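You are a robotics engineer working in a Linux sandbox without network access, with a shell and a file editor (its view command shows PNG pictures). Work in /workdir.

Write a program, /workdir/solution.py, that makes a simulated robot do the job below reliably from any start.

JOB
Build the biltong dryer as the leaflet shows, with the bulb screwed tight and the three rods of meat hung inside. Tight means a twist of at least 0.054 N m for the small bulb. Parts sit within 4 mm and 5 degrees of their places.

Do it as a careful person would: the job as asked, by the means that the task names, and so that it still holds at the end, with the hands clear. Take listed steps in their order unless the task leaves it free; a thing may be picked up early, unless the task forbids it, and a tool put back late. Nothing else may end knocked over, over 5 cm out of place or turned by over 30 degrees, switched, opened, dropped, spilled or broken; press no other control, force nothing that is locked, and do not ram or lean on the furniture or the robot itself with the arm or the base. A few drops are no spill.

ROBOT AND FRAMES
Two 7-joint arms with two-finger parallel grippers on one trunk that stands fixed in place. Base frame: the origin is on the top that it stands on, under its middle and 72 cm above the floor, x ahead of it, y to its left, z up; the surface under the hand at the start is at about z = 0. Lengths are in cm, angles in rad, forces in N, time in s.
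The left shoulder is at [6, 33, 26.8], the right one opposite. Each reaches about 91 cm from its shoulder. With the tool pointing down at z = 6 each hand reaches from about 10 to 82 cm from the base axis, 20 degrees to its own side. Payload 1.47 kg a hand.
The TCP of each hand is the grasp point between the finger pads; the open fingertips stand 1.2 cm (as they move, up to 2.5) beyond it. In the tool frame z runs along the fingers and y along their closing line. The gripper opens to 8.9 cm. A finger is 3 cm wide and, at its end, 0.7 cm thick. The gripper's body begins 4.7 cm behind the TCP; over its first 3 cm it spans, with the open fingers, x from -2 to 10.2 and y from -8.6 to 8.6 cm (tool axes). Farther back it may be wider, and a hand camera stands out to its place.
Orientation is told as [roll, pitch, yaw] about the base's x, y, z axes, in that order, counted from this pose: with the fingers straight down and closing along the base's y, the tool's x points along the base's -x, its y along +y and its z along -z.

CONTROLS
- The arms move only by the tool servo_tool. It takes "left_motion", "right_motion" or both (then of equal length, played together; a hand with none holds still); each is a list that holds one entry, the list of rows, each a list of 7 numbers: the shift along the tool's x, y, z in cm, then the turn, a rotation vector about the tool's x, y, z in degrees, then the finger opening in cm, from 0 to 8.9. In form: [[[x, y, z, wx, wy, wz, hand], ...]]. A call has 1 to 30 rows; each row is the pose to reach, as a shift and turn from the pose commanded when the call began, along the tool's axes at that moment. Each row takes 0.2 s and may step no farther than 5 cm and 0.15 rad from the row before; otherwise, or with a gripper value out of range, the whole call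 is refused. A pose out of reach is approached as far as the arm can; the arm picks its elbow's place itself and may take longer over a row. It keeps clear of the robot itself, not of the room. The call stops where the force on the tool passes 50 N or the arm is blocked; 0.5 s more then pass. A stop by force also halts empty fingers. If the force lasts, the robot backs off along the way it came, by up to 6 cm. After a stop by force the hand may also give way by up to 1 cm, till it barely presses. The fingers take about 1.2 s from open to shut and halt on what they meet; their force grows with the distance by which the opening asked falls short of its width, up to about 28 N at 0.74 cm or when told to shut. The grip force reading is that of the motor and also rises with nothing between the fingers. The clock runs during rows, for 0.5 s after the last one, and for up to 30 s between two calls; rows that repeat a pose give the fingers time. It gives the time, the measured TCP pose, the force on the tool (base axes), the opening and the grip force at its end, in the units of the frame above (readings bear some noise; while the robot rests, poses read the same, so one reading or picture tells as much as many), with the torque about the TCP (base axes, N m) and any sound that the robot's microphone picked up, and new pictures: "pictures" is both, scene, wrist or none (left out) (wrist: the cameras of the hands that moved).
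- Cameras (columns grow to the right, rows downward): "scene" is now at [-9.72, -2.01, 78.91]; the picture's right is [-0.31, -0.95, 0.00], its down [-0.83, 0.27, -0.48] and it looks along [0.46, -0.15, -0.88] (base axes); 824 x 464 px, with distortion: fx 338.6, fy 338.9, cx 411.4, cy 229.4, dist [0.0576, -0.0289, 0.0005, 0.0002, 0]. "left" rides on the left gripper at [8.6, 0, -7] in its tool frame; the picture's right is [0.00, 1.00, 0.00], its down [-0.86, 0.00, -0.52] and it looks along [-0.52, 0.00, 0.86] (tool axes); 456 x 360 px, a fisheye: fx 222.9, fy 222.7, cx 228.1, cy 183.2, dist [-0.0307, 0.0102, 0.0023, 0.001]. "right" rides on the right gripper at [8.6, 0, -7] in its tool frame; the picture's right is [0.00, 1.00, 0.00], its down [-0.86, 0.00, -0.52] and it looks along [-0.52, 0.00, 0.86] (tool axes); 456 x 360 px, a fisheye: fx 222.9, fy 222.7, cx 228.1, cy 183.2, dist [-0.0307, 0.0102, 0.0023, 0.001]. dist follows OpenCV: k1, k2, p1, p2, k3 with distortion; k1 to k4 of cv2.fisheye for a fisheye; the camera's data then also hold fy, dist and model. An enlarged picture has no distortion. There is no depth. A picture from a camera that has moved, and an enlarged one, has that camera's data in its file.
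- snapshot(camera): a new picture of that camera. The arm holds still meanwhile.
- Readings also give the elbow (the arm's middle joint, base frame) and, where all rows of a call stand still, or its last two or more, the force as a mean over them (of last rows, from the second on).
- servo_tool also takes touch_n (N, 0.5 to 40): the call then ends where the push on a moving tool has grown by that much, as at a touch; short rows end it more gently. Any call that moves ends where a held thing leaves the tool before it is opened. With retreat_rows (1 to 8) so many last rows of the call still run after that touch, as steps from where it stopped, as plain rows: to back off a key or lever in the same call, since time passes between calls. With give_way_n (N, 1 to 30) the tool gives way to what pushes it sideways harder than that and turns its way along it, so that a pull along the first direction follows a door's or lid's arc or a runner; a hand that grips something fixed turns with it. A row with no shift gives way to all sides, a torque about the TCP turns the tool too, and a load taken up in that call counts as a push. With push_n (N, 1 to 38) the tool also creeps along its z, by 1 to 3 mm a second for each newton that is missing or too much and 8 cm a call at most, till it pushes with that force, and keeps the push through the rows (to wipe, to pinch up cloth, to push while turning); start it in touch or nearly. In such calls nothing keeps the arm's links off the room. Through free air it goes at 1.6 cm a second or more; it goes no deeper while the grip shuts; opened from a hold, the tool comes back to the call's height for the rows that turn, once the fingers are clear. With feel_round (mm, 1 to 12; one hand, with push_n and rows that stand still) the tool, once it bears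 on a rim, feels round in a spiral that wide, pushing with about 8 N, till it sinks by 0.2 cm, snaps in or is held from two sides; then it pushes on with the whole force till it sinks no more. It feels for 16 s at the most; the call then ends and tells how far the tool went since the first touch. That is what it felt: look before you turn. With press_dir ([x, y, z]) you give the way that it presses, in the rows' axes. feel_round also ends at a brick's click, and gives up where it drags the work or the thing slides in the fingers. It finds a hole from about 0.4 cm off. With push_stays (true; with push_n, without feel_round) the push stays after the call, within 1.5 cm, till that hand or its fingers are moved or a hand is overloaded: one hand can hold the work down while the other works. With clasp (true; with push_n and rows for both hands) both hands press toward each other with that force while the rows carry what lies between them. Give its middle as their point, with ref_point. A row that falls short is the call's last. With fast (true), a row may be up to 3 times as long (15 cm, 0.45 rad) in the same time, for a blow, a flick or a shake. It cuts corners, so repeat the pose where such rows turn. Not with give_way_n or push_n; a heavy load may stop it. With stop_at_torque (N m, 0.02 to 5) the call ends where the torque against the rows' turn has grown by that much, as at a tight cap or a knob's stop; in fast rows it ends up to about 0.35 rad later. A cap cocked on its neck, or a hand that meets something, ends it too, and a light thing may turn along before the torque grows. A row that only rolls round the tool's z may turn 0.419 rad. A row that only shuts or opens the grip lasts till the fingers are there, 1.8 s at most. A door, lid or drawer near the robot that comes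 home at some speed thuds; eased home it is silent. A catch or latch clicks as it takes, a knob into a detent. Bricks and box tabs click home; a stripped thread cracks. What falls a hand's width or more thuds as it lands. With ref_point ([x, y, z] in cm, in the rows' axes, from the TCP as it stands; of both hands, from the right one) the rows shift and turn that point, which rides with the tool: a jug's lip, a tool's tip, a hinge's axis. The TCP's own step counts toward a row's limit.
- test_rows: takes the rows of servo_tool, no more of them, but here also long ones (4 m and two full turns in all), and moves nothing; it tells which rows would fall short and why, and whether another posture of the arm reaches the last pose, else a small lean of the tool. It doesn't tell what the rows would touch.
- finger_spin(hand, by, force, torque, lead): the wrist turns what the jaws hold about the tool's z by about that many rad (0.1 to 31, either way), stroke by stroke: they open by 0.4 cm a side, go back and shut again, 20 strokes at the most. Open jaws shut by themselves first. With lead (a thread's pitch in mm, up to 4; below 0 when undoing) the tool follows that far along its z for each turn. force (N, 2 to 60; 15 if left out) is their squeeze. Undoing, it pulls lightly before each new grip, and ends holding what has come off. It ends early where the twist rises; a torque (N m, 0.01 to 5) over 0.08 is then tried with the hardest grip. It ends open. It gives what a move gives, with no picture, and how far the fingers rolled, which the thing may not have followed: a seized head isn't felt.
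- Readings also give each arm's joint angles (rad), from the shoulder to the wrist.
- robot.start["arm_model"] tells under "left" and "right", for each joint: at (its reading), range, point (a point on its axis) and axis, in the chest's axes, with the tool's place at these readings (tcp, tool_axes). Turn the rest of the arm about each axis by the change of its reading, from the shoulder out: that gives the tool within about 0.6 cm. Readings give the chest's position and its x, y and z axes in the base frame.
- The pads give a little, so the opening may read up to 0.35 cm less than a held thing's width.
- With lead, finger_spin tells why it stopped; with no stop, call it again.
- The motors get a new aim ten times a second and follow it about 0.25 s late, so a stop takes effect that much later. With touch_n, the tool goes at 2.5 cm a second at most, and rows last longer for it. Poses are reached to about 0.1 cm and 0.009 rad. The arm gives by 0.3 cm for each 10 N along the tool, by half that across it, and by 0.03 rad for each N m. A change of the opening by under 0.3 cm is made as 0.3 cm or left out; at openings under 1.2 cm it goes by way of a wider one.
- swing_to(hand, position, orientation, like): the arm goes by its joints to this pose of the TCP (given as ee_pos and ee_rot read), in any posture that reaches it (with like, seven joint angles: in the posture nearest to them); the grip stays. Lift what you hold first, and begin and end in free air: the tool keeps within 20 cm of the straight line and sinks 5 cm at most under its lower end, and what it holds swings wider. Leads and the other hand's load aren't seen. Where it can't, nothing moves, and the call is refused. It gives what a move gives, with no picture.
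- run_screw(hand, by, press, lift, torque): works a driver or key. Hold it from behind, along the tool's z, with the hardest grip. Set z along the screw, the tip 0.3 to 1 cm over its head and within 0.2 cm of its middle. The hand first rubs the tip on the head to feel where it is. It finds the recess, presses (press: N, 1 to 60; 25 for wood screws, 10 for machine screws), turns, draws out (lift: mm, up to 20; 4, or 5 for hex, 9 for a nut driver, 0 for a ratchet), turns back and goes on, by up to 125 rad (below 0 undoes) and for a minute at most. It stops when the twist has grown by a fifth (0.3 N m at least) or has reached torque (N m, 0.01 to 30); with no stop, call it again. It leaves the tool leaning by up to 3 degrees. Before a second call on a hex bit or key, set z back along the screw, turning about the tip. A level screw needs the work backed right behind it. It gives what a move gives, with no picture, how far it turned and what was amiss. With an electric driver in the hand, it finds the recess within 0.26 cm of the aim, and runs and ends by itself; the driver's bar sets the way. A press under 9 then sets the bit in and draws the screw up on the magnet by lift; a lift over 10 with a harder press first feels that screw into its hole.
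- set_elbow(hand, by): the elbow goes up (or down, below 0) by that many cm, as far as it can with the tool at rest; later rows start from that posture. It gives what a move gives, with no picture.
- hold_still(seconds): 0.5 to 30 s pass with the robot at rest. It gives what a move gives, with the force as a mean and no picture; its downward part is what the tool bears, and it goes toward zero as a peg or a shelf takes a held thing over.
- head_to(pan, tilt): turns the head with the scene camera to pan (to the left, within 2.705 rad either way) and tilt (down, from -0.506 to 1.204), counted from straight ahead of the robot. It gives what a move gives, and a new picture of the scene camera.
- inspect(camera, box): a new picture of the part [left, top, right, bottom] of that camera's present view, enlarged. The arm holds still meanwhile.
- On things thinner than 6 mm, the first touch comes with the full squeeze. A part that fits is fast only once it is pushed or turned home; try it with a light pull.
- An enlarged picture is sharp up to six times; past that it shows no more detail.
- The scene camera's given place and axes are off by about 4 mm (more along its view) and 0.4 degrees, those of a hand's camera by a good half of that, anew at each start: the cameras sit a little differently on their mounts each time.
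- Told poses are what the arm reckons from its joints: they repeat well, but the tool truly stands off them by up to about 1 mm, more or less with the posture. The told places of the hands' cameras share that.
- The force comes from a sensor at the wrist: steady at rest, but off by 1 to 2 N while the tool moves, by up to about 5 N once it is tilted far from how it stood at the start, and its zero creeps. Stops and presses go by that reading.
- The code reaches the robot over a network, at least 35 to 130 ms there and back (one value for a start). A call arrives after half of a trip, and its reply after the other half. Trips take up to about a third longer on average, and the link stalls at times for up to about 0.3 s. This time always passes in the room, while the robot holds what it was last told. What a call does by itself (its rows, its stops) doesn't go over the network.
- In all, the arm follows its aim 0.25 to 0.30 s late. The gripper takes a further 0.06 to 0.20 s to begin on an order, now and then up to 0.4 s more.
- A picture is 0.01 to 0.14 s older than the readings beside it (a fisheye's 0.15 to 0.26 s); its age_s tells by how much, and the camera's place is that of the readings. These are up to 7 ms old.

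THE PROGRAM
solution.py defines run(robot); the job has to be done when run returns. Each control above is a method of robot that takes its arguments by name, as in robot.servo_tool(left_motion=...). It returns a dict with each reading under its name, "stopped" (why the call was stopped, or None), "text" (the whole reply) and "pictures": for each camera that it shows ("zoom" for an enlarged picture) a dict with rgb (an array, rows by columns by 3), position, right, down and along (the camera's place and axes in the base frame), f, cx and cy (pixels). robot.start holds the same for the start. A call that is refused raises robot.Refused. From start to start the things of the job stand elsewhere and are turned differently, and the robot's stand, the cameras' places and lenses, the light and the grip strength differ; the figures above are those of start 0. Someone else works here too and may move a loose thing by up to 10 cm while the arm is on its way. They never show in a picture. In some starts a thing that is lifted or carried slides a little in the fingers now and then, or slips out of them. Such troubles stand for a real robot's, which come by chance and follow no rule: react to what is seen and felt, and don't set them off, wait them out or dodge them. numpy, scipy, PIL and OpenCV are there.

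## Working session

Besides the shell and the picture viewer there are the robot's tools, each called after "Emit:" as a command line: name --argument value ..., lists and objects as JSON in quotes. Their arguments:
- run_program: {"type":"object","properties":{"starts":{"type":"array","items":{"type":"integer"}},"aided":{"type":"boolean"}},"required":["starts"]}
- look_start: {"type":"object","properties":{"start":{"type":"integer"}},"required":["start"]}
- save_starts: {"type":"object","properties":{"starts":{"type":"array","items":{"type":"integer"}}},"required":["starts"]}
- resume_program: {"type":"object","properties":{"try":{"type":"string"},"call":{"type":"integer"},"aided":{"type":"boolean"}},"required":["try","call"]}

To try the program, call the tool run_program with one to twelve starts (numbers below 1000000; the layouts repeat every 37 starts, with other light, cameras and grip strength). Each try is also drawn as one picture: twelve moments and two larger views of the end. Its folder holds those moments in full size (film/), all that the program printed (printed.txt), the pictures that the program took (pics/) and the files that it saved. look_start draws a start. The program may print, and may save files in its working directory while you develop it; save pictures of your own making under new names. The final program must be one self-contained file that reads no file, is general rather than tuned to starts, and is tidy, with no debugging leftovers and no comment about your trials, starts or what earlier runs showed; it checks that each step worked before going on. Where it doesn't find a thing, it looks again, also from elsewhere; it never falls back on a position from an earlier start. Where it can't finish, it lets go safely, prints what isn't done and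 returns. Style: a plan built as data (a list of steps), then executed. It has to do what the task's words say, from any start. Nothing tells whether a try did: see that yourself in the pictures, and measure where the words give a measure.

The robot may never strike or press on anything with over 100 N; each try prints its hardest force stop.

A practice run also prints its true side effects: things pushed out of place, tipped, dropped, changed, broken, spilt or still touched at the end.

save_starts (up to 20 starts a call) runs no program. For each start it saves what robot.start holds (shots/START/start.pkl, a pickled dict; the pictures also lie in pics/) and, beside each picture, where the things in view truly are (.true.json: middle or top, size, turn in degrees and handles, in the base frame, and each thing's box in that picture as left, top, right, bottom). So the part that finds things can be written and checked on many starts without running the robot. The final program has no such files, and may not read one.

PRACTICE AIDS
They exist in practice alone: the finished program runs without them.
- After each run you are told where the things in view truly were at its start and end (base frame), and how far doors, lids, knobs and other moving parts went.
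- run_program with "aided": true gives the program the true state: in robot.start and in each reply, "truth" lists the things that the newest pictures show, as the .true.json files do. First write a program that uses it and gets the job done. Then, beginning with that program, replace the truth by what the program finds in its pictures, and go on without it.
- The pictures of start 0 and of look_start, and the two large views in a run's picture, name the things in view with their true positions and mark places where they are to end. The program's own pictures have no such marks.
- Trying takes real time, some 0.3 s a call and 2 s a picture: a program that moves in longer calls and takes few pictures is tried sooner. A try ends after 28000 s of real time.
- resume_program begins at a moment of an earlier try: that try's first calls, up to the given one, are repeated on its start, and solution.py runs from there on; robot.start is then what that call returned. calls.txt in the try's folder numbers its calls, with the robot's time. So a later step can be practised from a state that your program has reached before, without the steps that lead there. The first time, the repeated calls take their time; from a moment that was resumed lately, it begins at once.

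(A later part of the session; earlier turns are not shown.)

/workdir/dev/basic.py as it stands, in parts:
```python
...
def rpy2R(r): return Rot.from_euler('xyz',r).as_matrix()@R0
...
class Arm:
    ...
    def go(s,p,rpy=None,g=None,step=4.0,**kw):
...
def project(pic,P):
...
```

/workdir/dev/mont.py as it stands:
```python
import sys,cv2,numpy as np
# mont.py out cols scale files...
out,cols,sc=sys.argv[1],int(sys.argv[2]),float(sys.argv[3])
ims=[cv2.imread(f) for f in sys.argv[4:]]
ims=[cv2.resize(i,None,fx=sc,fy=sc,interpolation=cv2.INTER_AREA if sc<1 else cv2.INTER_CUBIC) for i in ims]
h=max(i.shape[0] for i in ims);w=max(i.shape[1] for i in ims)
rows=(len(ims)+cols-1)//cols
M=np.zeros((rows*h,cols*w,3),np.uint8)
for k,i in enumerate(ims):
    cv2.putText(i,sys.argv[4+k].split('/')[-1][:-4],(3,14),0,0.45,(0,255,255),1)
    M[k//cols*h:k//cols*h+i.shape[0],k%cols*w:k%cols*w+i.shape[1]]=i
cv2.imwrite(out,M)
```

```bash
cd /workdir; D=$(ls -d runs/* | tail -1); cat $D/printed.txt; python3 dev/mont.py pics/a.png 2 1 $D/pics/*zoom.png; cat $D/pics/*zoom.json
```

```text
trans
[ 0.27 -0.46 -0.92  0.    0.    0.  ] [30.02, 4.98, 25.0] [-0.004, 0.002, 0.002] 6.8 None
[-0.97  0.63  0.83  0.    0.    0.  ] [30.05, 5.01, 24.97] [-0.004, 0.002, 0.002] 7.9 None
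[0.21 0.46 0.09 0.   0.   0.  ] [30.04, 4.97, 25.02] [-0.004, 0.002, 0.002] 8.9 None
[ 0.87  0.63 -0.99  0.    0.    0.  ] [30.0, 5.01, 25.09] [-0.004, 0.002, 0.002] 10.0 None
[ 0.71 -0.93  0.46  0.    0.    0.  ] [30.07, 5.0, 24.96] [-0.004, 0.002, 0.002] 11.0 None
[-0.65  0.73  0.08  0.    0.    0.  ] [30.05, 5.01, 24.98] [-0.004, 0.002, 0.002] 12.1 None
rot
[ 0.    0.    0.   -1.2  -0.46 -2.83] [29.99, 4.96, 25.05] [-0.004, 0.002, 0.0] 13.1 None
[ 0.    0.    0.   -2.25  1.02  0.88] [30.01, 4.97, 25.08] [-0.005, -0.004, 0.002] 14.2 None
[ 0.    0.    0.    0.69 -0.7   2.98] [30.05, 5.04, 25.0] [-0.004, -0.001, -0.003] 15.2 None
[0.   0.   0.   2.89 1.11 0.9 ] [30.06, 4.99, 25.01] [-0.004, -0.001, -0.003] 16.4 None
[ 0.    0.    0.    1.13 -0.67 -2.19] [30.01, 5.03, 24.97] [-0.005, -0.002, 0.004] 17.5 None
[ 0.    0.    0.    1.33  0.15 -1.14] [30.04, 5.0, 25.07] [-0.004, 0.0, 0.0] 18.5 None
both
[-0.03  0.78  0.87 -0.85  0.43 -1.07] [30.02, 4.98, 24.96] [0.0, 0.002, 0.005] 19.6 None
[ 0.19 -0.32 -0.22  2.34 -1.64  0.74] [30.06, 5.02, 25.09] [-0.007, 0.004, 0.003] 20.6 None
[-0.83  0.67  0.57 -1.56  2.26 -2.65] [30.02, 5.05, 25.04] [-0.003, 0.001, 0.004] 21.7 None
[-0.33 -0.7  -0.1   1.78 -1.62 -2.69] [30.02, 4.99, 24.99] [-0.004, -0.004, 0.004] 22.7 None
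[-0.19 -0.6  -0.82  0.48 -1.21  1.03] [29.99, 4.99, 25.02] [-0.002, 0.0, -0.002] 23.8 None
[-0.6   0.88 -0.27 -2.37  0.77  2.56] [30.02, 4.99, 25.04] [-0.004, 0.0, -0.002] 24.8 None
y steps
[0 1 0 0 0 0] [29.97, 5.02, 25.01] [-0.004, 0.0, -0.002] 25.9 None
[0 1 0 0 0 0] [30.0, 5.05, 25.06] [-0.004, 0.0, -0.002] 26.9 None
[0 1 0 0 0 0] [30.03, 5.1, 25.04] [-0.004, 0.0, -0.002] 28.0 None
[0 1 0 0 0 0] [30.03, 5.07, 25.08] [-0.004, 0.002, -0.002] 29.0 None
[0 1 0 0 0 0] [30.0, 5.15, 25.07] [-0.004, 0.0, -0.002] 30.1 None
yaw steps
[0 0 0 0 0 3] [29.98, 5.18, 25.01] [-0.004, 0.002, -0.002] 31.1 None
[0 0 0 0 0 3] [29.99, 5.19, 25.0] [-0.004, 0.002, 0.0] 32.2 None
[0 0 0 0 0 3] [29.99, 5.12, 25.0] [-0.003, 0.0, -0.005] 33.2 None
[0 0 0 0 0 3] [30.02, 5.12, 25.0] [-0.005, 0.0, -0.003] 34.3 None
[0 0 0 0 0 3] [30.04, 5.14, 25.0] [-0.005, 0.0, -0.011] 35.3 None
[0 0 0 0 0 3] [30.03, 5.14, 24.99] [-0.005, 0.0, -0.009] 36.4 None
yaw steps
[0.  0.  0.  0.  0.  0.6] [30.03, 5.15, 24.99] [-0.005, 0.0, -0.017] 37.3 None
[0.  0.  0.  0.  0.  0.6] [30.04, 5.15, 24.98] [-0.006, 0.0, -0.031] 38.1 None
[0.  0.  0.  0.  0.  0.6] [30.04, 5.15, 24.98] [-0.005, 0.0, -0.04] 39.0 None
[0.  0.  0.  0.  0.  0.6] [30.04, 5.15, 24.98] [-0.005, 0.0, -0.049] 39.8 None
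[0.  0.  0.  0.  0.  0.6] [30.04, 5.15, 24.97] [-0.005, 0.0, -0.061] 40.7 None
[0.  0.  0.  0.  0.  0.6] [30.04, 5.15, 24.97] [-0.005, 0.0, -0.07] 41.5 None
y steps
[0.   0.13 0.   0.   0.   0.  ] [29.97, 5.27, 24.96] [-0.005, 0.0, -0.07] 42.4 None
[0.   0.13 0.   0.   0.   0.  ] [30.0, 5.42, 24.96] [-0.005, 0.0, -0.07] 43.3 None
[0.   0.13 0.   0.   0.   0.  ] [30.07, 5.51, 24.98] [-0.005, 0.0, -0.07] 44.1 None
[0.   0.13 0.   0.   0.   0.  ] [30.08, 5.69, 25.04] [-0.005, 0.0, -0.07] 45.0 None
[0.   0.13 0.   0.   0.   0.  ] [30.05, 5.85, 25.05] [-0.005, 0.0, -0.07] 45.8 None
[0.   0.13 0.   0.   0.   0.  ] [30.07, 5.93, 25.06] [-0.005, 0.0, -0.07] 46.7 None
z moves
[0.   0.   0.77 0.   0.   0.  ] [30.08, 5.93, 24.19] [-0.003, 0.0, -0.07] 47.5 None
[0.   0.   0.77 0.   0.   0.  ] [30.09, 5.91, 23.51] [-0.005, 0.0, -0.07] 48.4 None
[0.   0.   0.77 0.   0.   0.  ] [30.03, 5.9, 22.75] [-0.005, -0.002, -0.07] 49.2 None
[0.   0.   0.77 0.   0.   0.  ] [30.09, 5.92, 21.99] [-0.005, 0.0, -0.07] 50.1 None
[0 0 0 0 0 0] [21.98, -0.0, 13.96] [0.003, 0.906, 0.002] 56.1 None
[0 0 0 0 0 0] [21.96, 0.01, 14.08] [0.003, 0.906, 0.002] 60.1 None
{"position": [-9.72, -2.01, 78.91], "right": [-0.3053, -0.9523, 0.0], "down": [-0.8341, 0.2674, -0.4825], "along": [0.4594, -0.1473, -0.8759], "f": 1734.2, "cx": 729.0, "cy": 216.7, "age_s": 0.116}{"position": [-9.72, -2.01, 78.91], "right": [-0.3053, -0.9523, 0.0], "down": [-0.8341, 0.2674, -0.4825], "along": [0.4594, -0.1473, -0.8759], "f": 1734.2, "cx": 729.0, "cy": 216.7, "age_s": 0.125}
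```

View /workdir/pics/a.png

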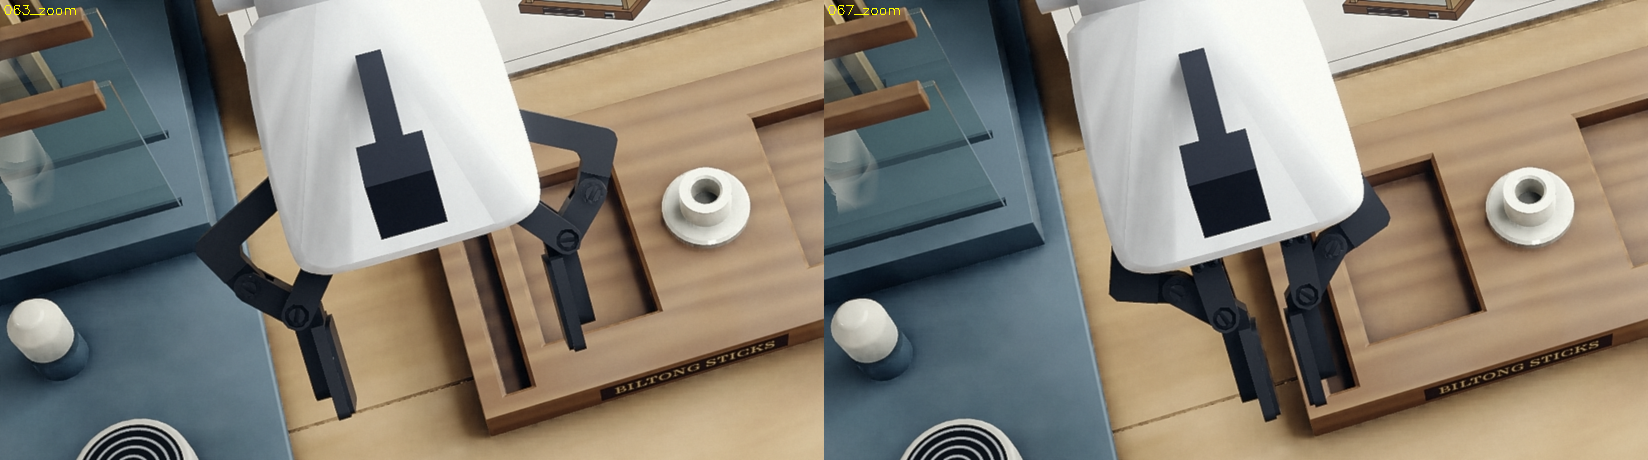

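```bash
cd /workdir
cat > dev/io_.py <<'E'
import json,cv2,numpy as np,sys
sys.path.insert(0,'/workdir/dev')
def load(path):
    path=path[:-4] if path.endswith('.png') else path
    d=json.load(open(path+'.json'))
    for k in ('position','right','down','along','dist'):
        if k in d: d[k]=np.array(d[k],float)
    d['rgb']=cv2.imread(path+'.png')[...,::-1].copy()
    return d
E
cat > dev/rect.py <<'E'
from io_ import *
from basic import project
def rect(pic,c,z,half,sc,grid=1):
    n=[int(2*h*sc) for h in half]
    ys=c[1]+half[0]-np.arange(n[0])/sc; xs=c[0]+half[1]-np.arange(n[1])/sc
    X,Y=np.meshgrid(xs,ys,indexing='ij')
    uv=project(pic,np.c_[X.ravel(),Y.ravel(),np.full(X.size,z)]).astype(np.float32).reshape(n[1],n[0],2)
    im=cv2.remap(pic['rgb'],uv[...,0],uv[...,1],cv2.INTER_CUBIC)[...,::-1].copy()
    for k in range(-int(half[0]),int(half[0])+1):
        u=int(round((half[0]-k)*sc)); cv2.line(im,(u,0),(u,8),(0,0,255));cv2.putText(im,str(k),(u-6,20),0,.35,(0,0,255))
    for k in range(-int(half[1]),int(half[1])+1):
        v=int(round((half[1]-k)*sc)); cv2.line(im,(0,v),(8,v),(0,0,255));cv2.putText(im,str(k),(10,v+4),0,.35,(0,0,255))
    return im
if __name__=='__main__':
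    a=rect(load('/workdir/runs/004_start0/pics/011_zoom'),[31,-13.5],2.0,[15,9],50)
    b=rect(load('/workdir/runs/005_start0/pics/026_zoom'),[48.1,23],15.5,[7.5,1.5],100)
    cv2.imwrite('/workdir/pics/a.png',np.vstack([a,b]))
E
cd dev; python3 rect.py
```

```text
(no output)
```

View /workdir/pics/a.png

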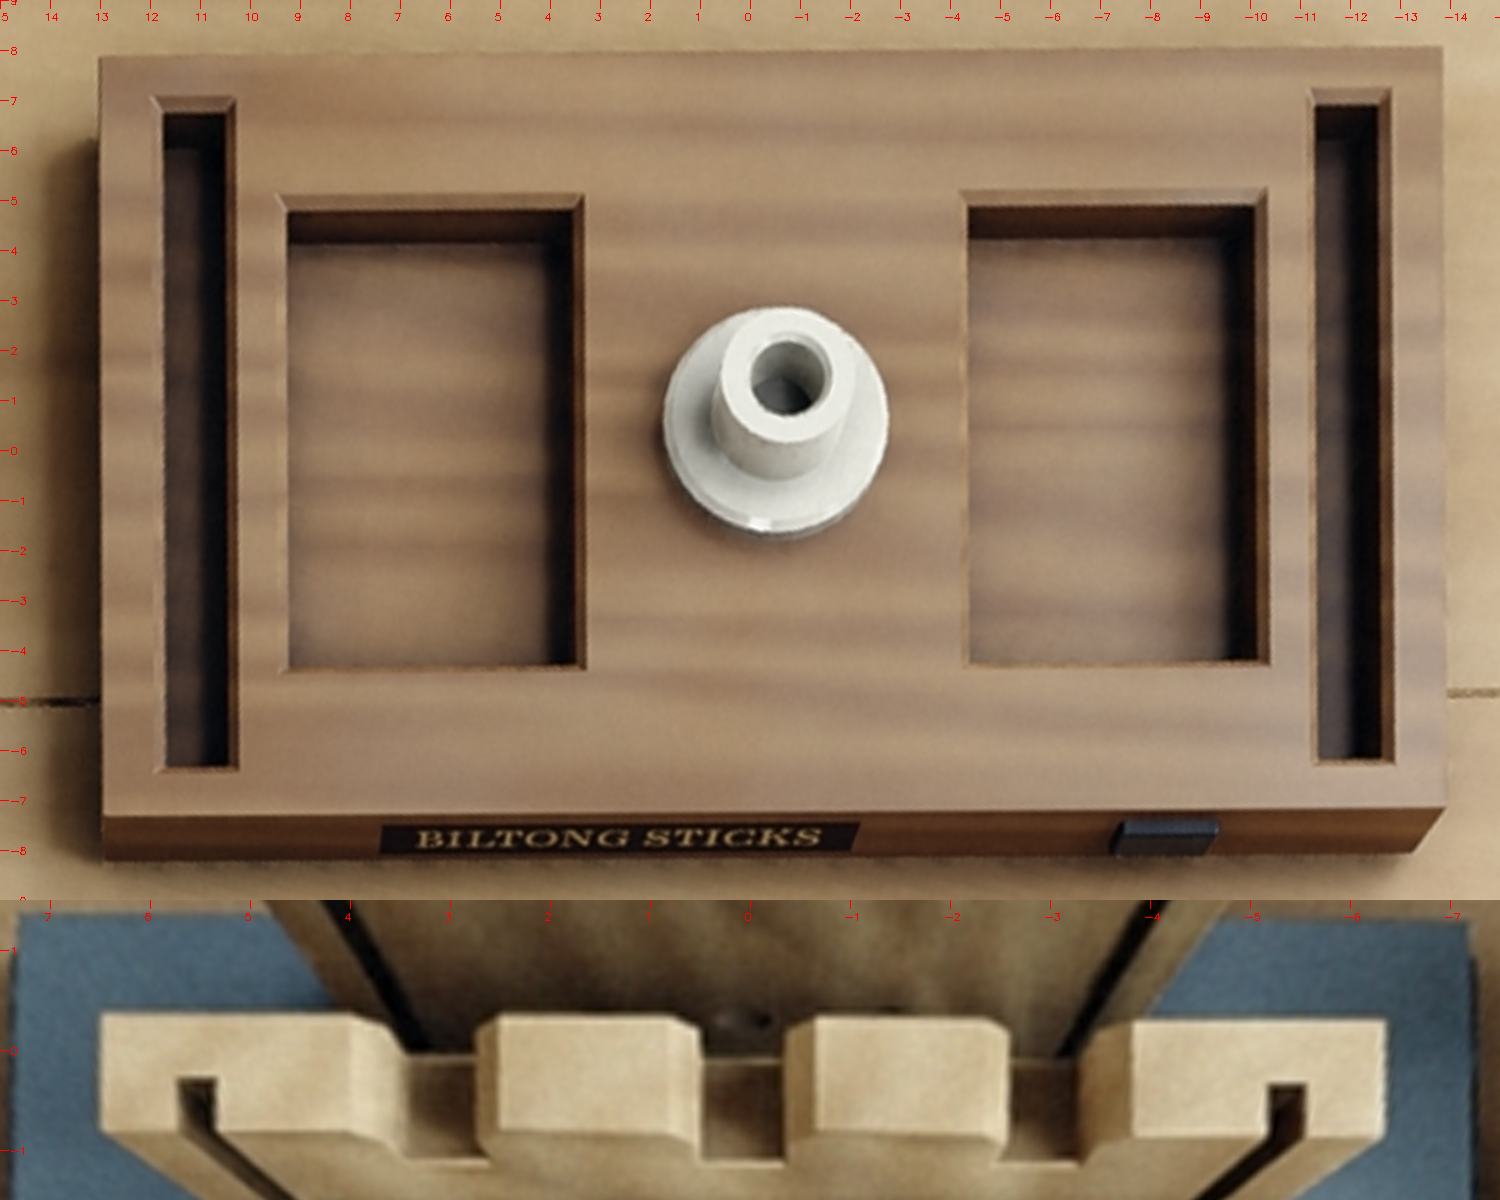

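```bash
cd /workdir; cat > dev/probe_data.py <<'E'
import json,numpy as np
out=[]
for s in range(37):
    for t in json.load(open(f'/workdir/shots/{s}/pics/000_scene.true.json'))['things']:
        if t['name'] in('bulb guard','round fan','drip dish'):
            c=t['centre'];r=np.hypot(c[0]-6,c[1]-33)
            if r<19: out.append((round(float(r),1),s,t['name'].split()[1],c[0],c[1],t['yaw']))
print(sorted(out))
E
python3 dev/probe_data.py
cat dev/basic.py > solution.py; cat >> solution.py <<'E'
import time
def test(robot,A,pts):
    rows=[]
    for p,yaw in pts:
        R=rpy2R([0,0,yaw]);d=A.R.T@(np.array(p)-A.p)
        rows.append([*map(float,d),0.,0.,float(-np.degrees(yaw)),6.5])
    r=robot.test_rows(**{A.side+'_motion':[rows]})
    return r['text']
def run(robot):
    L=Arm(robot,'left');R=Arm(robot,'right')
    R.go([42,-19,36]); R.go([35,-50,36]); L.go([35,30,36])
    for x,y in [(4.4,21.6),(6.1,19.8),(5.2,18.5),(11.4,43.8),(17.9,38),(18.4,34.3),(19.9,31.3),(22,30)]:
        a=np.arctan2(y-33,x-6)
        for k in range(4):
            yaw=(a+k*np.pi/2+0.9)%(2*np.pi)-0.9
            far=[6+28*np.cos(a),33+28*np.sin(a)]
            t=test(robot,L,[([35,30,36],yaw/2),([35,30,36],yaw),([6+30*np.cos(a/2),33+30*np.sin(a/2),30],yaw),([*far,20],yaw),([x,y,14],yaw),([x,y,3.5],yaw)])
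            print(x,y,k,round(yaw,2),t[:230])
    L.go([35,55,36]); R.go([35,-10,36])
    for x,y in [(4.4,21.6),(11.3,20.9),(17.9,38)]:
        for k in range(4):
            yaw=-k*np.pi/2
            t=test(robot,R,[([35,-10,36],yaw/2),([35,-10,36],yaw),([25,15,20],yaw),([x,y,14],yaw),([x,y,3.5],yaw)])
            print('R',x,y,k,round(yaw,2),t[:230])
E
```

```text
[(10.6, 11, 'fan', 6.9, 22.4, 86.0), (11.4, 26, 'fan', 3.7, 21.8, 158.0), (11.5, 2, 'fan', 4.4, 21.6, -60.0), (12.1, 14, 'dish', 11.4, 43.8, -16.0), (12.5, 22, 'dish', 18.4, 34.3, 36.0), (12.8, 20, 'fan', 17.3, 26.9, -13.0), (12.8, 21, 'fan', 7.4, 20.3, 130.0), (12.9, 23, 'dish', 17.9, 38.0, 91.0), (13.2, 3, 'guard', 11.3, 20.9, -50.0), (13.2, 22, 'guard', 6.1, 19.8, -5.0), (13.4, 10, 'dish', 17.6, 39.7, -130.0), (13.5, 29, 'dish', 11.6, 20.7, 130.0), (13.6, 19, 'dish', 10.6, 20.2, 8.0), (14.0, 0, 'dish', 19.7, 35.7, -165.0), (14.0, 33, 'dish', 19.9, 31.3, 134.0), (14.1, 16, 'fan', 6.1, 18.9, -134.0), (14.1, 25, 'fan', 17.5, 24.8, -76.0), (14.3, 33, 'dish', 14.7, 44.4, -62.0), (14.4, 29, 'dish', 20.3, 34.8, -146.0), (14.5, 6, 'dish', 5.2, 18.5, 161.0), (14.8, 8, 'dish', 20.1, 37.5, 54.0), (14.9, 35, 'dish', 7.0, 18.1, -10.0), (15.0, 15, 'dish', 17.8, 42.3, 95.0), (15.1, 5, 'dish', 17.0, 22.7, -11.0), (15.4, 12, 'fan', 16.4, 21.6, -157.0), (15.7, 13, 'dish', 21.2, 36.9, -154.0), (15.8, 28, 'fan', 17.2, 21.8, -100.0), (15.9, 18, 'dish', 19.6, 41.3, -173.0), (16.2, 0, 'guard', 14.9, 19.5, 173.0), (16.3, 32, 'dish', 21.8, 36.9, 29.0), (16.4, 33, 'fan', 16.5, 20.4, -44.0), (16.6, 26, 'dish', 22.3, 30.0, -90.0), (16.6, 32, 'fan', 9.5, 16.8, 154.0), (17.0, 12, 'dish', 22.8, 30.6, -91.0), (17.3, 7, 'dish', 22.0, 39.6, 104.0), (17.3, 31, 'dish', 22.3, 38.7, -52.0), (17.4, 31, 'fan', 12.6, 16.9, -180.0), (17.5, 35,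 'dish', 23.5, 33.1, 91.0), (17.9, 2, 'dish', 22.3, 25.5, 164.0), (18.0, 24, 'dish', 19.9, 44.5, 63.0), (18.2, 7, 'dish', 22.3, 25.0, -90.0), (18.2, 17, 'dish', 9.2, 50.9, -146.0), (18.2, 27, 'fan', 23.7, 28.8, -47.0), (18.2, 36, 'guard', 23.6, 37.7, -176.0), (18.3, 7, 'fan', 5.7, 14.7, -95.0), (18.3, 24, 'dish', 24.3, 33.9, -78.0), (18.4, 11, 'dish', 24.3, 34.7, -54.0), (18.5, 3, 'dish', 23.9, 37.5, 76.0), (18.5, 21, 'dish', 23.6, 38.7, -107.0), (18.7, 23, 'fan', 23.0, 25.2, 155.0), (18.8, 4, 'dish', 24.5, 36.6, 144.0), (18.9, 17, 'dish', 23.5, 40.1, -90.0)]
```

Emit:
run_program --starts '[0]' --aided true

```text
start 0: the program ran to its end; ended at 18 s after 49 calls; force stops 0; side effects: none; picture: runs/008_start0/film.png
truly, at the start (base frame, cm): dryer base middle [31.0, -13.5, 2.2], turned -90.0 degrees; bulb guard middle [14.9, 19.5, 3.3], turned 173.0 degrees; drip dish middle [19.7, 35.7, 1.7], turned -165.0 degrees; end board middle [48.1, 23.0, 8.1], turned 180.0 degrees; window pane middle [39.5, 23.0, 7.4], turned -90.0 degrees; drip dish middle [32.5, 38.8, 1.8], turned 174.0 degrees; end board middle [52.7, 23.0, 8.1], turned 180.0 degrees; window pane middle [43.7, 23.0, 7.4], turned -90.0 degrees; rod of biltong middle [44.6, -51.1, 8.6], turned -88.0 degrees; rod of biltong middle [48.8, -51.0, 8.6], turned -88.0 degrees; rod of biltong middle [53.0, -50.8, 8.6], turned -88.0 degrees; dryer lid middle [23.8, -55.3, 2.3], turned -5.0 degrees; round fan middle [25.5, 16.0, 2.2], turned -90.0 degrees; small bulb middle [34.1, 19.0, 3.3], turned -90.0 degrees; biltong dryer leaflet middle [53.3, -14.1, 13.3], turned -89.0 degrees; panel rack middle [38.5, 23.0, 1.6], turned -90.0 degrees
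truly, at the end (base frame, cm): dryer base middle [31.0, -13.5, 2.2], turned -90.0 degrees; bulb guard middle [14.9, 19.5, 3.3], turned 173.0 degrees; drip dish middle [19.7, 35.7, 1.7], turned -165.0 degrees; end board middle [48.1, 23.0, 8.1], turned 180.0 degrees; window pane middle [39.5, 23.0, 7.4], turned -90.0 degrees; drip dish middle [32.5, 38.8, 1.8], turned 174.0 degrees; end board middle [52.7, 23.0, 8.1], turned 180.0 degrees; window pane middle [43.7, 23.0, 7.4], turned -90.0 degrees; rod of biltong middle [44.6, -51.1, 8.6], turned -88.0 degrees; rod of biltong middle [48.8, -51.0, 8.6], turned -88.0 degrees; rod of biltong middle [53.0, -50.8, 8.6], turned -88.0 degrees; dryer lid middle [23.8, -55.3, 2.3], turned -5.0 degrees; round fan middle [25.5, 16.0, 2.2], turned -90.0 degrees; small bulb middle [34.1, 19.0, 3.3], turned -90.0 degrees; biltong dryer leaflet middle [53.3, -14.1, 13.3], turned -89.0 degrees
; short by 2.4 cm and 0.0 rad; no clear posture reaches the last pose from here; it does with the tool turned by [0.052, 0.262, 0.0] rad about t
R 4.4 21.6 0 0.0 right hand would fall short: row 4, 5 (row 4: the arm would meet the other arm; short by 6.9 cm and 0.0 rad; no clear posture reaches the last pose from here)
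R 4.4 21.6 1 -1.57 right hand would fall short: row 4, 5 (row 4: the arm would meet the other arm; short by 10.4 cm and 0.0 rad; no clear posture reaches the last pose from here)
R 4.4 21.6 2 -3.14 right hand would fall short: row 4, 5 (row 4: the arm would meet the other arm; short by 6.9 cm and 0.0 rad; no clear posture reaches the last pose from here)
R 4.4 21.6 3 -4.71 right hand would fall short: row 4, 5 (row 4: the arm would meet the other arm; short by 4.2 cm and 0.0 rad; no clear posture reaches the last pose from here; it does with the tool turned by [0.192, 0.192, 0.0] rad about the base 
R 11.3 20.9 0 0.0 right hand would fall short: row 4, 5 (row 4: the arm would meet the other arm; short by 1.1 cm and 0.0 rad; no clear posture reaches the last pose from here; it does with the tool turned by [0.192, 0.192, 0.0] rad about the base 
R 11.3 20.9 1 -1.57 right hand would fall short: row 4, 5 (row 4: the arm would meet the other arm; short by 2.8 cm and 0.0 rad; no clear posture reaches the last pose from here; it does with the tool turned by [0.0, 0.524, 0.0] rad about the base ax
R 11.3 20.9 2 -3.14 right hand would fall short: row 4, 5 (row 4: the arm would meet the other arm; short by 1.0 cm and 0.0 rad; no clear posture reaches the last pose from here; it does with the tool turned by [0.262, 0.0, 0.0] rad about the base ax
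R 11.3 20.9 3 -4.71 every row is in reach
R 17.9 38 0 0.0 right hand would fall short: row 4, 5 (row 4: the arm would meet the other arm; short by 12.6 cm and 0.0 rad; no clear posture reaches the last pose from here)
R 17.9 38 1 -1.57 right hand would fall short: row 4, 5 (row 4: the arm would meet the other arm; short by 8.9 cm and 0.0 rad; no clear posture reaches the last pose from here)
R 17.9 38 2 -3.14 right hand would fall short: row 4, 5 (row 4: the arm would meet the other arm; short by 5.1 cm and 0.0 rad; no clear posture reaches the last pose from here; it does with the tool turned by [0.367, 0.367, 0.0] rad about the base 
R 17.9 38 3 -4.71 right hand would fall short: row 4, 5 (row 4: the arm would meet the other arm; short by 9.0 cm and 0.0 rad; no clear posture reaches the last pose from here)
```

```bash
cd /workdir; D=$(ls -d runs/* | tail -1); sed -e 's/hand would fall short//; s/the arm would meet/MEET/; s/ reaches the last pose//; s/rad about the base axes//' $D/printed.txt
```

```text
4.4 21.6 0 4.57 left : row 5, 6 (row 5: MEET the robot's body; short by 6.6 cm and 0.0 rad; no clear posture from here)
4.4 21.6 1 -0.14 left : row 5, 6 (row 5: MEET the robot's body; short by 3.7 cm and 0.0 rad; no clear posture from here)
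4.4 21.6 2 1.43 left : row 5, 6 (row 5: MEET the robot's body; short by 3.2 cm and 0.0 rad; no clear posture from here; it does with the tool turned by [0.209, 0.157, 0.0] rad about the bas
4.4 21.6 3 3.0 left : row 5, 6 (row 5: MEET the robot's body; short by 5.5 cm and 0.0 rad; no clear posture from here)
6.1 19.8 0 4.72 left : row 5, 6 (row 5: MEET the robot's body; short by 4.0 cm and 0.0 rad; no clear posture from here; it does with the tool turned by [0.367, 0.367, 0.0] rad about the bas
6.1 19.8 1 0.01 left : row 5, 6 (row 5: MEET the robot's body; short by 2.3 cm and 0.0 rad; no clear posture from here; it does with the tool turned by [0.262, 0.0, 0.0] rad about the base 
6.1 19.8 2 1.58 left : row 6 (row 6: joint 2, 4 at its end (1 is at the shoulder); short by 7.5 cm and 0.0 rad; another posture of the arm)
6.1 19.8 3 3.15 left : row 5, 6 (row 5: MEET the robot's body; short by 2.6 cm and 0.0 rad; no clear posture from here; it does with the tool turned by [0.524, 0.0, 0.0] rad about the base 
5.2 18.5 0 4.66 left : row 5, 6 (row 5: MEET the robot's body; short by 2.3 cm and 0.0 rad; no clear posture from here; it does with the tool turned by [0.384, 0.349, 0.0] rad about the bas
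5.2 18.5 1 -0.06 left : row 5, 6 (row 5: MEET the robot's body; short by 0.9 cm and 0.0 rad; no clear posture from here; it does with the tool turned by [0.192, 0.175, 0.0] rad about the bas
5.2 18.5 2 1.52 left : row 6 (row 6: joint 2, 4 at its end (1 is at the shoulder); short by 5.9 cm and 0.0 rad; another posture of the arm)
5.2 18.5 3 3.09 left : row 5, 6 (row 5: MEET the robot's body; short by 2.0 cm and 0.0 rad; no clear posture from here; it does with the tool turned by [0.262, -0.017, 0.0] rad about the ba
11.4 43.8 0 1.11 left : row 5, 6 (row 5: MEET the robot's body; short by 6.7 cm and 0.0 rad; no clear posture from here; it does with the tool turned by [-0.471, 0.227, 0.0] rad about the ba
11.4 43.8 1 2.68 left : row 5, 6 (row 5: MEET the robot's body; short by 3.2 cm and 0.0 rad; no clear posture from here)
11.4 43.8 2 4.25 left : row 5, 6 (row 5: MEET the robot's body; short by 0.8 cm and 0.0 rad; no clear posture from here; it does with the tool turned by [-0.244, -0.087, 0.0] rad about the b
11.4 43.8 3 -0.46 left : row 4, 5, 6 (row 4: joint 2, 7 at its end (1 is at the shoulder); short by 7.2 cm and 0.0 rad; no clear posture from here)
17.9 38 0 0.4 left : row 5, 6 (row 5: MEET the robot's body; short by 5.6 cm and 0.0 rad; no clear posture from here; it does with the tool turned by [-0.209, 0.489, 0.0] rad about the ba
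17.9 38 1 1.97 left : row 5, 6 (row 5: MEET the robot's body; short by 2.5 cm and 0.0 rad; no clear posture from here)
17.9 38 2 3.54 left : row 6 (row 6: joint 2, 4 at its end (1 is at the shoulder); short by 7.7 cm and 0.0 rad; another posture of the arm)
17.9 38 3 5.11 left : row 5, 6 (row 5: MEET the robot's body; short by 2.4 cm and 0.0 rad; no clear posture from here)
18.4 34.3 0 0.1 left : row 5, 6 (row 5: MEET the robot's body; short by 6.0 cm and 0.0 rad; no clear posture from here; it does with the tool turned by [-0.052, 0.524, 0.0] rad about the ba
18.4 34.3 1 1.68 left : row 5, 6 (row 5: MEET the robot's body; short by 3.0 cm and 0.0 rad; no clear posture from here)
18.4 34.3 2 3.25 left : row 5, 6 (row 5: MEET the robot's body; short by 0.4 cm and 0.0 rad; no clear posture from here; it does with the tool turned by [-0.209, 0.157, 0.0] rad about the ba
18.4 34.3 3 4.82 left : row 5, 6 (row 5: MEET the robot's body; short by 2.9 cm and 0.0 rad; no clear posture from here)
19.9 31.3 0 -0.12 left : row 5, 6 (row 5: MEET the robot's body; short by 4.2 cm and 0.0 rad; no clear posture from here; it does with the tool turned by [-0.332, 0.419, 0.0] rad about the ba
19.9 31.3 1 1.45 left : row 5, 6 (row 5: MEET the robot's body; short by 1.5 cm and 0.0 rad; no clear posture from here; it does with the tool turned by [0.07, 0.524, 0.0] rad about the base
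19.9 31.3 2 3.02 left : row 6 (row 6: joint 2, 4 at its end (1 is at the shoulder); short by 6.5 cm and 0.0 rad; another posture of the arm)
19.9 31.3 3 4.59 left : row 5, 6 (row 5: MEET the robot's body; short by 1.3 cm and 0.0 rad; no clear posture from here; it does with the tool turned by [0.07, 0.524, 0.0] rad about the base
22 30 0 -0.19 left : row 5, 6 (row 5: MEET the robot's body; short by 0.6 cm and 0.0 rad; no clear posture from here; it does with the tool turned by [0.052, 0.262, 0.0] rad about the bas
22 30 1 1.39 left : row 6 (row 6: joint 2, 4 at its end (1 is at the shoulder); short by 2.4 cm and 0.0 rad; no clear posture from here; it does with the tool turned by [-0.14, 0.209, 0.0] rad about t
22 30 2 2.96 left : row 6 (row 6: joint 2, 4 at its end (1 is at the shoulder); short by 2.4 cm and 0.0 rad; another posture of the arm)
22 30 3 4.53 left : row 6 (row 6: joint 2, 4 at its end (1 is at the shoulder); short by 2.4 cm and 0.0 rad; no clear posture from here; it does with the tool turned by [0.052, 0.262, 0.0] rad about t
R 4.4 21.6 0 0.0 right : row 4, 5 (row 4: MEET the other arm; short by 6.9 cm and 0.0 rad; no clear posture from here)
R 4.4 21.6 1 -1.57 right : row 4, 5 (row 4: MEET the other arm; short by 10.4 cm and 0.0 rad; no clear posture from here)
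R 4.4 21.6 2 -3.14 right : row 4, 5 (row 4: MEET the other arm; short by 6.9 cm and 0.0 rad; no clear posture from here)
R 4.4 21.6 3 -4.71 right : row 4, 5 (row 4: MEET the other arm; short by 4.2 cm and 0.0 rad; no clear posture from here; it does with the tool turned by [0.192, 0.192, 0.0] rad about the base 
R 11.3 20.9 0 0.0 right : row 4, 5 (row 4: MEET the other arm; short by 1.1 cm and 0.0 rad; no clear posture from here; it does with the tool turned by [0.192, 0.192, 0.0] rad about the base 
R 11.3 20.9 1 -1.57 right : row 4, 5 (row 4: MEET the other arm; short by 2.8 cm and 0.0 rad; no clear posture from here; it does with the tool turned by [0.0, 0.524, 0.0] rad about the base ax
R 11.3 20.9 2 -3.14 right : row 4, 5 (row 4: MEET the other arm; short by 1.0 cm and 0.0 rad; no clear posture from here; it does with the tool turned by [0.262, 0.0, 0.0] rad about the base ax
R 11.3 20.9 3 -4.71 every row is in reach
R 17.9 38 0 0.0 right : row 4, 5 (row 4: MEET the other arm; short by 12.6 cm and 0.0 rad; no clear posture from here)
R 17.9 38 1 -1.57 right : row 4, 5 (row 4: MEET the other arm; short by 8.9 cm and 0.0 rad; no clear posture from here)
R 17.9 38 2 -3.14 right : row 4, 5 (row 4: MEET the other arm; short by 5.1 cm and 0.0 rad; no clear posture from here; it does with the tool turned by [0.367, 0.367, 0.0] rad about the base 
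R 17.9 38 3 -4.71 right : row 4, 5 (row 4: MEET the other arm; short by 9.0 cm and 0.0 rad; no clear posture from here)
```

```bash
cd /workdir
mkdir -p src; cat > src/10_poses.py <<'E'
# ---------------------------------------------------------------- poses

def make_pose(position=(0, 0, 0), rotation=None):
    pose = np.eye(4)
    pose[:3, 3] = position
    if rotation is not None:
        pose[:3, :3] = rotation
    return pose


def shift(x=0.0, y=0.0, z=0.0):
    return make_pose((x, y, z))


def turn(x=0.0, y=0.0, z=0.0):
    return make_pose(rotation=Rotation.from_rotvec((x, y, z)).as_matrix())


def inverse(pose):
    return make_pose(-pose[:3, :3].T @ pose[:3, 3], pose[:3, :3].T)


def apply(pose, points):
    return np.asarray(points, float) @ pose[:3, :3].T + pose[:3, 3]


def rotvec(pose):
    return Rotation.from_matrix(pose[:3, :3]).as_rotvec()


def nudged(pose, change):
    """The pose shifted by change[:3] and turned by change[3:], in its own axes."""
    return pose @ shift(*change[:3]) @ turn(*change[3:])


def difference(start, end):
    """The change that nudges start into end."""
    relative = inverse(start) @ end
    return np.r_[relative[:3, 3], rotvec(relative)]


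def heading(pose):
    return math.atan2(pose[1, 0] - pose[0, 1], pose[0, 0] + pose[1, 1])


def tilt(pose):
    return math.acos(np.clip(pose[2, 2], -1, 1))


def upright(pose):
    return shift(*pose[:3, 3]) @ turn(z=heading(pose))


def wrap(angle):
    return (angle + PI) % (2 * PI) - PI


def unit(vectors):
    vectors = np.asarray(vectors, float)
    return vectors / np.maximum(np.linalg.norm(vectors, axis=-1, keepdims=True), 1e-9)


def distance(a, b):
    return float(np.linalg.norm(a[:3, 3] - b[:3, 3]))


DOWN = make_pose(rotation=np.diag([-1.0, 1.0, -1.0]))


def tool_pose(position, yaw=0.0, lean=0.0):
    """Fingers down, turned by yaw, then leant about the closing line (above 0 the camera's side rises)."""
    return shift(*position) @ turn(z=yaw) @ turn(y=lean) @ DOWN


def straight(start, end, step):
    """Poses along the straight way from start to end, at most step cm apart."""
    change = difference(start, end)
    count = max(1, math.ceil(max(np.linalg.norm(change[:3]) / step, np.linalg.norm(change[3:]) / ROW_TURN)))
    return [nudged(start, change * (k + 1) / count) for k in range(count)]

E
cat > src/00_head.py <<'E'
"""Builds the biltong dryer. Lengths are in cm, angles in rad, forces in N."""
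import itertools
import math
from dataclasses import dataclass, field

import cv2
import numpy as np
from scipy.spatial.transform import Rotation

PI = math.pi
ROW_TURN = 0.14
OPEN = 8.9

E
cat > dev/hand0.py <<'E'
class Hand:
    def __init__(self, robot, side):
        self.robot, self.side = robot, side
        self.shoulder = np.array([6.0, 33.0 if side == 'left' else -33.0])
        self.opening = OPEN
        self.read(robot.start)
        self.aim = self.pose
    def read(self, reply):
        self.reply = reply
        angles = Rotation.from_euler('xyz', reply[self.side + '_ee_rot']).as_matrix()
        self.pose = make_pose(reply[self.side + '_ee_pos'], angles) @ DOWN
        self.force = np.array(reply[self.side + '_contact_force'])
        self.torque = np.array(reply[self.side + '_ft_torque'])
        self.width = reply[self.side + '_grip_width']
    def rows(self, poses):
        rows = []
        for pose in poses:
            change = difference(self.aim, pose)
            rows.append([*map(float, change[:3]), *map(float, np.degrees(change[3:])), float(self.opening)])
        return rows
    def follow(self, poses, **options):
        while poses:
            batch, poses = poses[:21], poses[21:]
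            reply = self.robot.servo_tool(**{self.side + '_motion': [self.rows(batch)]}, **options)
            self.read(reply)
            error = difference(batch[-1], self.pose)
            off = np.linalg.norm(error[:3]) > 0.15 or np.linalg.norm(error[3:]) > 0.01
            self.aim = self.pose if reply['stopped'] or off else nudged(batch[-1], 0.3 * error)
            if reply['stopped']:
                break
        return self.reply
    def line(self, pose, step=3.0, **options):
        return self.follow(straight(self.aim, pose, step), **options)
    def by(self, x=0, y=0, z=0, step=2.0, **options):
        return self.line(shift(x, y, z) @ self.aim, step, **options)
    def polar(self, pose):
        x, y = pose[:2, 3] - self.shoulder
        az = math.atan2(y, x)
        yaw = heading(pose @ inverse(DOWN))
        lean = rotvec(turn(z=-yaw) @ pose @ inverse(DOWN))
        return np.array([az, math.hypot(x, y), pose[2, 3], (yaw - az) % (2 * PI), lean[0], lean[1]])
    def arc(self, goal, step=4.0):
        a, b = self.polar(self.aim), self.polar(goal)
        j7 = self.reply[self.side + '_joint angles'][6]
        now = j7 + PI if self.side == 'left' else PI - j7
        a[3] = now + wrap(a[3] - now)
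        d = b - a
        n = max(1, math.ceil(max(math.hypot(d[0] * max(a[1], b[1]), d[1], d[2]) / step, math.hypot(d[0] + d[3], d[4], d[5]) / 0.13)))
        out = []
        for k in range(1, n + 1):
            az, r, z, phi, lx, ly = a + d * k / n
            out.append(shift(*(self.shoulder + r * np.array([math.cos(az), math.sin(az)])), z) @ turn(z=az + phi) @ turn(lx, ly) @ DOWN)
        return self.follow(out)
    def go(self, goal, z=None):
        z = max(z or 0, self.aim[2, 3], goal[2, 3])
        if z > self.aim[2, 3] + .2: self.by(z=z - self.aim[2, 3])
        self.arc(shift(z=z - goal[2, 3]) @ goal)
        self.line(goal); return self.line(goal)
    def grip(self, opening):
        self.opening = opening
        return self.follow([self.aim])
    def say(self, tag=''):
        r = self.reply; s = self.side
        print(tag, r['time_s'], r[s + '_ee_pos'], r[s + '_ee_rot'], 'F', r[s + '_contact_force'], 'T', r[s + '_ft_torque'], 'w', self.width, r[s + '_finger_force'], r['stopped'],
              {k: v for k, v in r.items() if k not in ('stopped','text','pictures','truth','time_s') and not k.startswith(('left_','right_','chest','head','left j','right j'))} or '')
    def zoom(self, P, z):
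        c = dict(self.robot.start['pictures'][self.side]); R = self.pose[:3, :3]
        c['position'] = apply(self.pose, [8.6, 0, -7]); c['right'] = R @ [0, 1, 0]; c['down'] = R @ [-.855, 0, -.518]; c['along'] = R @ [-.518, 0, .855]
        u, v = project(c, P)[0]; w = 228 / z / 1.05; h = min(w, 180)
        u = min(max(u, w), 456 - w); v = min(max(v, h), 360 - h)
        return self.robot.inspect(camera=self.side, box=[int(u - w), int(v - h), int(u + w), int(v + h)])
    def observe(self, P, dist, az, elev):
        """camera looks at P from azimuth az (direction from P to camera), elevation elev"""
        lean = (PI / 2 - elev) - math.radians(22)
        T = tool_pose((0, 0, 0), az + PI, -lean)
        cam = np.array(P) + dist * np.array([math.cos(az) * math.cos(elev), math.sin(az) * math.cos(elev), math.sin(elev)])
        T[:3, 3] = cam - T[:3, :3] @ [8.6, 0, -7]
        return self.go(T)
def scene_zoom(robot, P, z):
    u, v = project(robot.start['pictures']['scene'], P)[0]; w = 412 / z; h = 230 / z
    u = min(max(u, w), 824 - w); v = min(max(v, h), 464 - h)
    return robot.inspect(camera='scene', box=[int(u - w), int(v - h), int(u + w), int(v + h)])
def things(rep, name):
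    return sorted([t for t in rep['truth'] if t['name'] == name], key=lambda t: t['centre'])
E
cat > dev/x.sh <<'E'
#!/bin/bash
# exploration build: x.sh < body
cd /workdir; cat src/00_head.py src/10_poses.py > solution.py; sed -n '/^def project/,/^def camof/p' dev/basic.py | head -n -1 >> solution.py; cat dev/hand0.py - >> solution.py; python3 -m py_compile solution.py
E
chmod +x dev/x.sh; dev/x.sh <<'E'
def run(robot):
    L=Hand(robot,'left');R=Hand(robot,'right');S=robot.start
    R.by(z=38-R.pose[2,3]); R.go(tool_pose((30,-45,38),1.0))
    R.observe([31,3,14],24,-PI/2,0.15); R.say('obs')
    def show(name,c,yaw,z,op,lift,zz,dz,extra=None):
        L.go(tool_pose((c[0],c[1],z+6),yaw),z=32); L.grip(op); L.by(z=-6,touch_n=5); L.say(name); L.grip(0); L.say('grip')
        home=L.aim
        L.by(z=lift); L.say('lift'); L.go(tool_pose((31,3,14+dz),0)); R.zoom([31,3,14],zz); L.zoom([31,3,14],1.5)
        if extra: extra()
        L.go(shift(z=1)@home,z=z+lift); L.by(z=-1.2,touch_n=4); L.say('back'); L.grip(op); L.by(z=12)
    show('bulb',things(S,'small bulb')[0]['centre'],0.1,5.9,4.5,12,6,2.6,lambda:R.zoom([31,3,25],2.2))
    def under():
        L.line(L.aim@turn(x=-0.6)); L.say('tilt');R.zoom(apply(L.pose,[0,0,2]),5); L.line(L.aim@turn(x=1.2));R.zoom(apply(L.pose,[0,0,2]),5); L.line(L.aim@turn(x=-0.6))
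    show('guard',things(S,'bulb guard')[0]['centre'],0.0,6.5,7,12,5,3,under)
    show('fan',things(S,'round fan')[0]['centre'],0.5,4.3,7.5,12,6,2,under)
    show('dish',things(S,'drip dish')[0]['centre'],PI/2,3.6,7.5,12,5,1.5)
    L.go(tool_pose((31,3,14),PI/2)); R.zoom([31,3,23],2.2)
E
```

```text
(no output)
```

Emit:
run_program --starts '[34]' --aided true

```text
start 34: the program ran to its end; ended at 146 s after 102 calls; force stops 0; side effects: none; picture: runs/009_start34/film.png
truly, at the start (base frame, cm): dryer base middle [31.0, -8.5, 2.2], turned -90.0 degrees; bulb guard middle [39.1, 10.2, 3.3], turned 117.0 degrees; drip dish middle [28.9, 44.2, 1.7], turned 96.0 degrees; end board middle [48.1, 28.0, 8.1], turned 180.0 degrees; window pane middle [39.5, 28.0, 7.4], turned -90.0 degrees; drip dish middle [27.3, 30.0, 2.0], turned -90.0 degrees; end board middle [52.7, 28.0, 8.1], turned 180.0 degrees; window pane middle [43.7, 28.0, 7.4], turned -90.0 degrees; rod of biltong middle [49.2, -47.6, 8.6], turned -79.0 degrees; rod of biltong middle [53.3, -46.8, 8.6], turned -79.0 degrees; rod of biltong middle [57.5, -46.0, 8.6], turned -79.0 degrees; dryer lid middle [36.2, -50.0, 2.3], turned -79.0 degrees; round fan middle [25.5, 21.0, 2.2], turned -90.0 degrees; small bulb middle [34.1, 24.0, 3.3], turned -90.0 degrees; biltong dryer leaflet middle [53.5, -8.5, 13.3], turned -90.0 degrees; panel rack middle [38.5, 28.0, 1.6], turned -90.0 degrees
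truly, at the end (base frame, cm): dryer base middle [31.0, -8.5, 2.2], turned -90.0 degrees; bulb guard middle [39.1, 10.2, 3.3], turned 117.0 degrees; drip dish middle [28.9, 44.2, 1.7], turned 96.0 degrees; end board middle [48.1, 28.0, 8.1], turned 180.0 degrees; window pane middle [39.5, 28.1, 7.4], turned -90.0 degrees; drip dish middle [27.9, 30.0, 2.0], turned -90.0 degrees; end board middle [52.7, 28.0, 8.1], turned 180.0 degrees; window pane middle [43.7, 28.0, 7.4], turned -90.0 degrees; rod of biltong middle [49.2, -47.6, 8.6], turned -79.0 degrees; rod of biltong middle [53.3, -46.8, 8.6], turned -79.0 degrees; rod of biltong middle [57.5, -46.0, 8.6], turned -79.0 degrees; dryer lid middle [36.2, -50.0, 2.3], turned -79.0 degrees; round fan middle [25.5, 21.0, 2.2], turned -90.0 degrees; small bulb middle [34.1, 24.1, 3.3], turned -90.0 degrees; biltong dryer leaflet middle [53.5, -8.5, 13.3], turned -90.0 degrees; panel rack middle [38.5, 28.0, 1.6], turned -90.0 degrees
ot"}
guard 54.8 [39.15, 10.15, 10.25] [0.002, -0.002, -0.007] F [0.1, -0.3, 0.8] T [0.07, 0.03, -0.01] w 7.04 0.2 stopped in row 2 (left hand): the force on the tool changed by as much as was asked; the commanded pose now lies on the row's line, as far along as the tool got {'stopped in row 2 (left hand)': "the force on the tool changed by as much as was asked; the commanded pose now lies on the row's line, as far along as the tool got"}
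grip 56.6 [39.08, 10.19, 10.32] [-0.003, 0.0, -0.005] F [0.3, 0.0, 0.2] T [-0.01, 0.05, 0.0] w 0.0 20.4 None 
lift 58.6 [39.14, 10.25, 22.33] [-0.003, 0.0, -0.005] F [0.0, 0.0, -0.1] T [0.0, 0.0, 0.0] w 0.0 20.2 None 
tilt 63.3 [31.04, 3.01, 17.0] [0.597, -0.003, 0.005] F [0.6, 0.4, 0.2] T [-0.06, 0.08, 0.05] w 0.0 20.3 None 
back 72.5 [39.1, 10.16, 10.07] [0.0, 0.0, -0.009] F [-0.1, 0.0, 0.1] T [0.01, -0.01, 0.0] w 0.0 20.5 None 
fan 86.6 [25.52, 20.96, 4.3] [0.0, 0.0, 0.499] F [0.0, -0.1, 0.2] T [0.02, 0.01, 0.0] w 7.42 0.1 None 
grip 88.5 [25.51, 20.96, 4.31] [0.0, 0.0, 0.499] F [-0.1, 0.0, 0.4] T [0.02, 0.01, 0.0] w 5.5 25.8 None 
lift 90.3 [25.49, 21.03, 16.34] [0.0, 0.0, 0.499] F [0.1, 0.2, -0.5] T [-0.03, 0.02, 0.0] w 5.5 25.3 None 
tilt 97.0 [31.01, 2.94, 16.02] [0.606, -0.005, 0.002] F [0.8, 0.2, -0.4] T [-0.04, 0.1, 0.06] w 5.5 25.2 None 
back 107.3 [25.53, 20.88, 4.31] [0.0, 0.004, 0.499] F [0.1, -0.5, 0.4] T [0.06, 0.03, 0.0] w 5.5 25.1 stopped in row 1 (left hand): the force on the tool changed by as much as was asked; the commanded pose now lies on the row's line, as far along as the tool got {'stopped in row 1 (left hand)': "the force on the tool changed by as much as was asked; the commanded pose now lies on the row's line, as far along as the tool got"}
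dish 121.5 [27.3, 30.09, 5.15] [0.004, 0.0, 1.571] F [-2.4, -0.3, 7.6] T [0.06, 0.28, 0.0] w 6.85 4.4 stopped in row 4 (left hand): the force on the tool changed by as much as was asked; the commanded pose now lies on the row's line, as far along as the tool got {'stopped in row 4 (left hand)': "the force on the tool changed by as much as was asked; the commanded pose now lies on the row's line, as far along as the tool got"}
grip 123.3 [27.51, 30.07, 5.54] [-0.004, 0.0, 1.572] F [-4.0, -0.3, 15.4] T [0.02, 0.17, -0.01] w 0.0 20.9 None 
lift 125.1 [27.3, 30.04, 17.02] [-0.005, -0.002, 1.572] F [0.0, 0.0, -0.2] T [-0.01, -0.01, 0.0] w 0.0 19.8 None 
back 136.7 [27.48, 30.05, 5.3] [-0.004, 0.0, 1.571] F [0.5, -0.2, -0.1] T [0.02, 0.05, 0.01] w 0.0 21.8 None
```

```bash
cd /workdir; D=$(ls -d runs/* | tail -1); python3 dev/mont.py pics/a.png 4 1 $D/pics/*zoom.png
```

```text
(no output)
```

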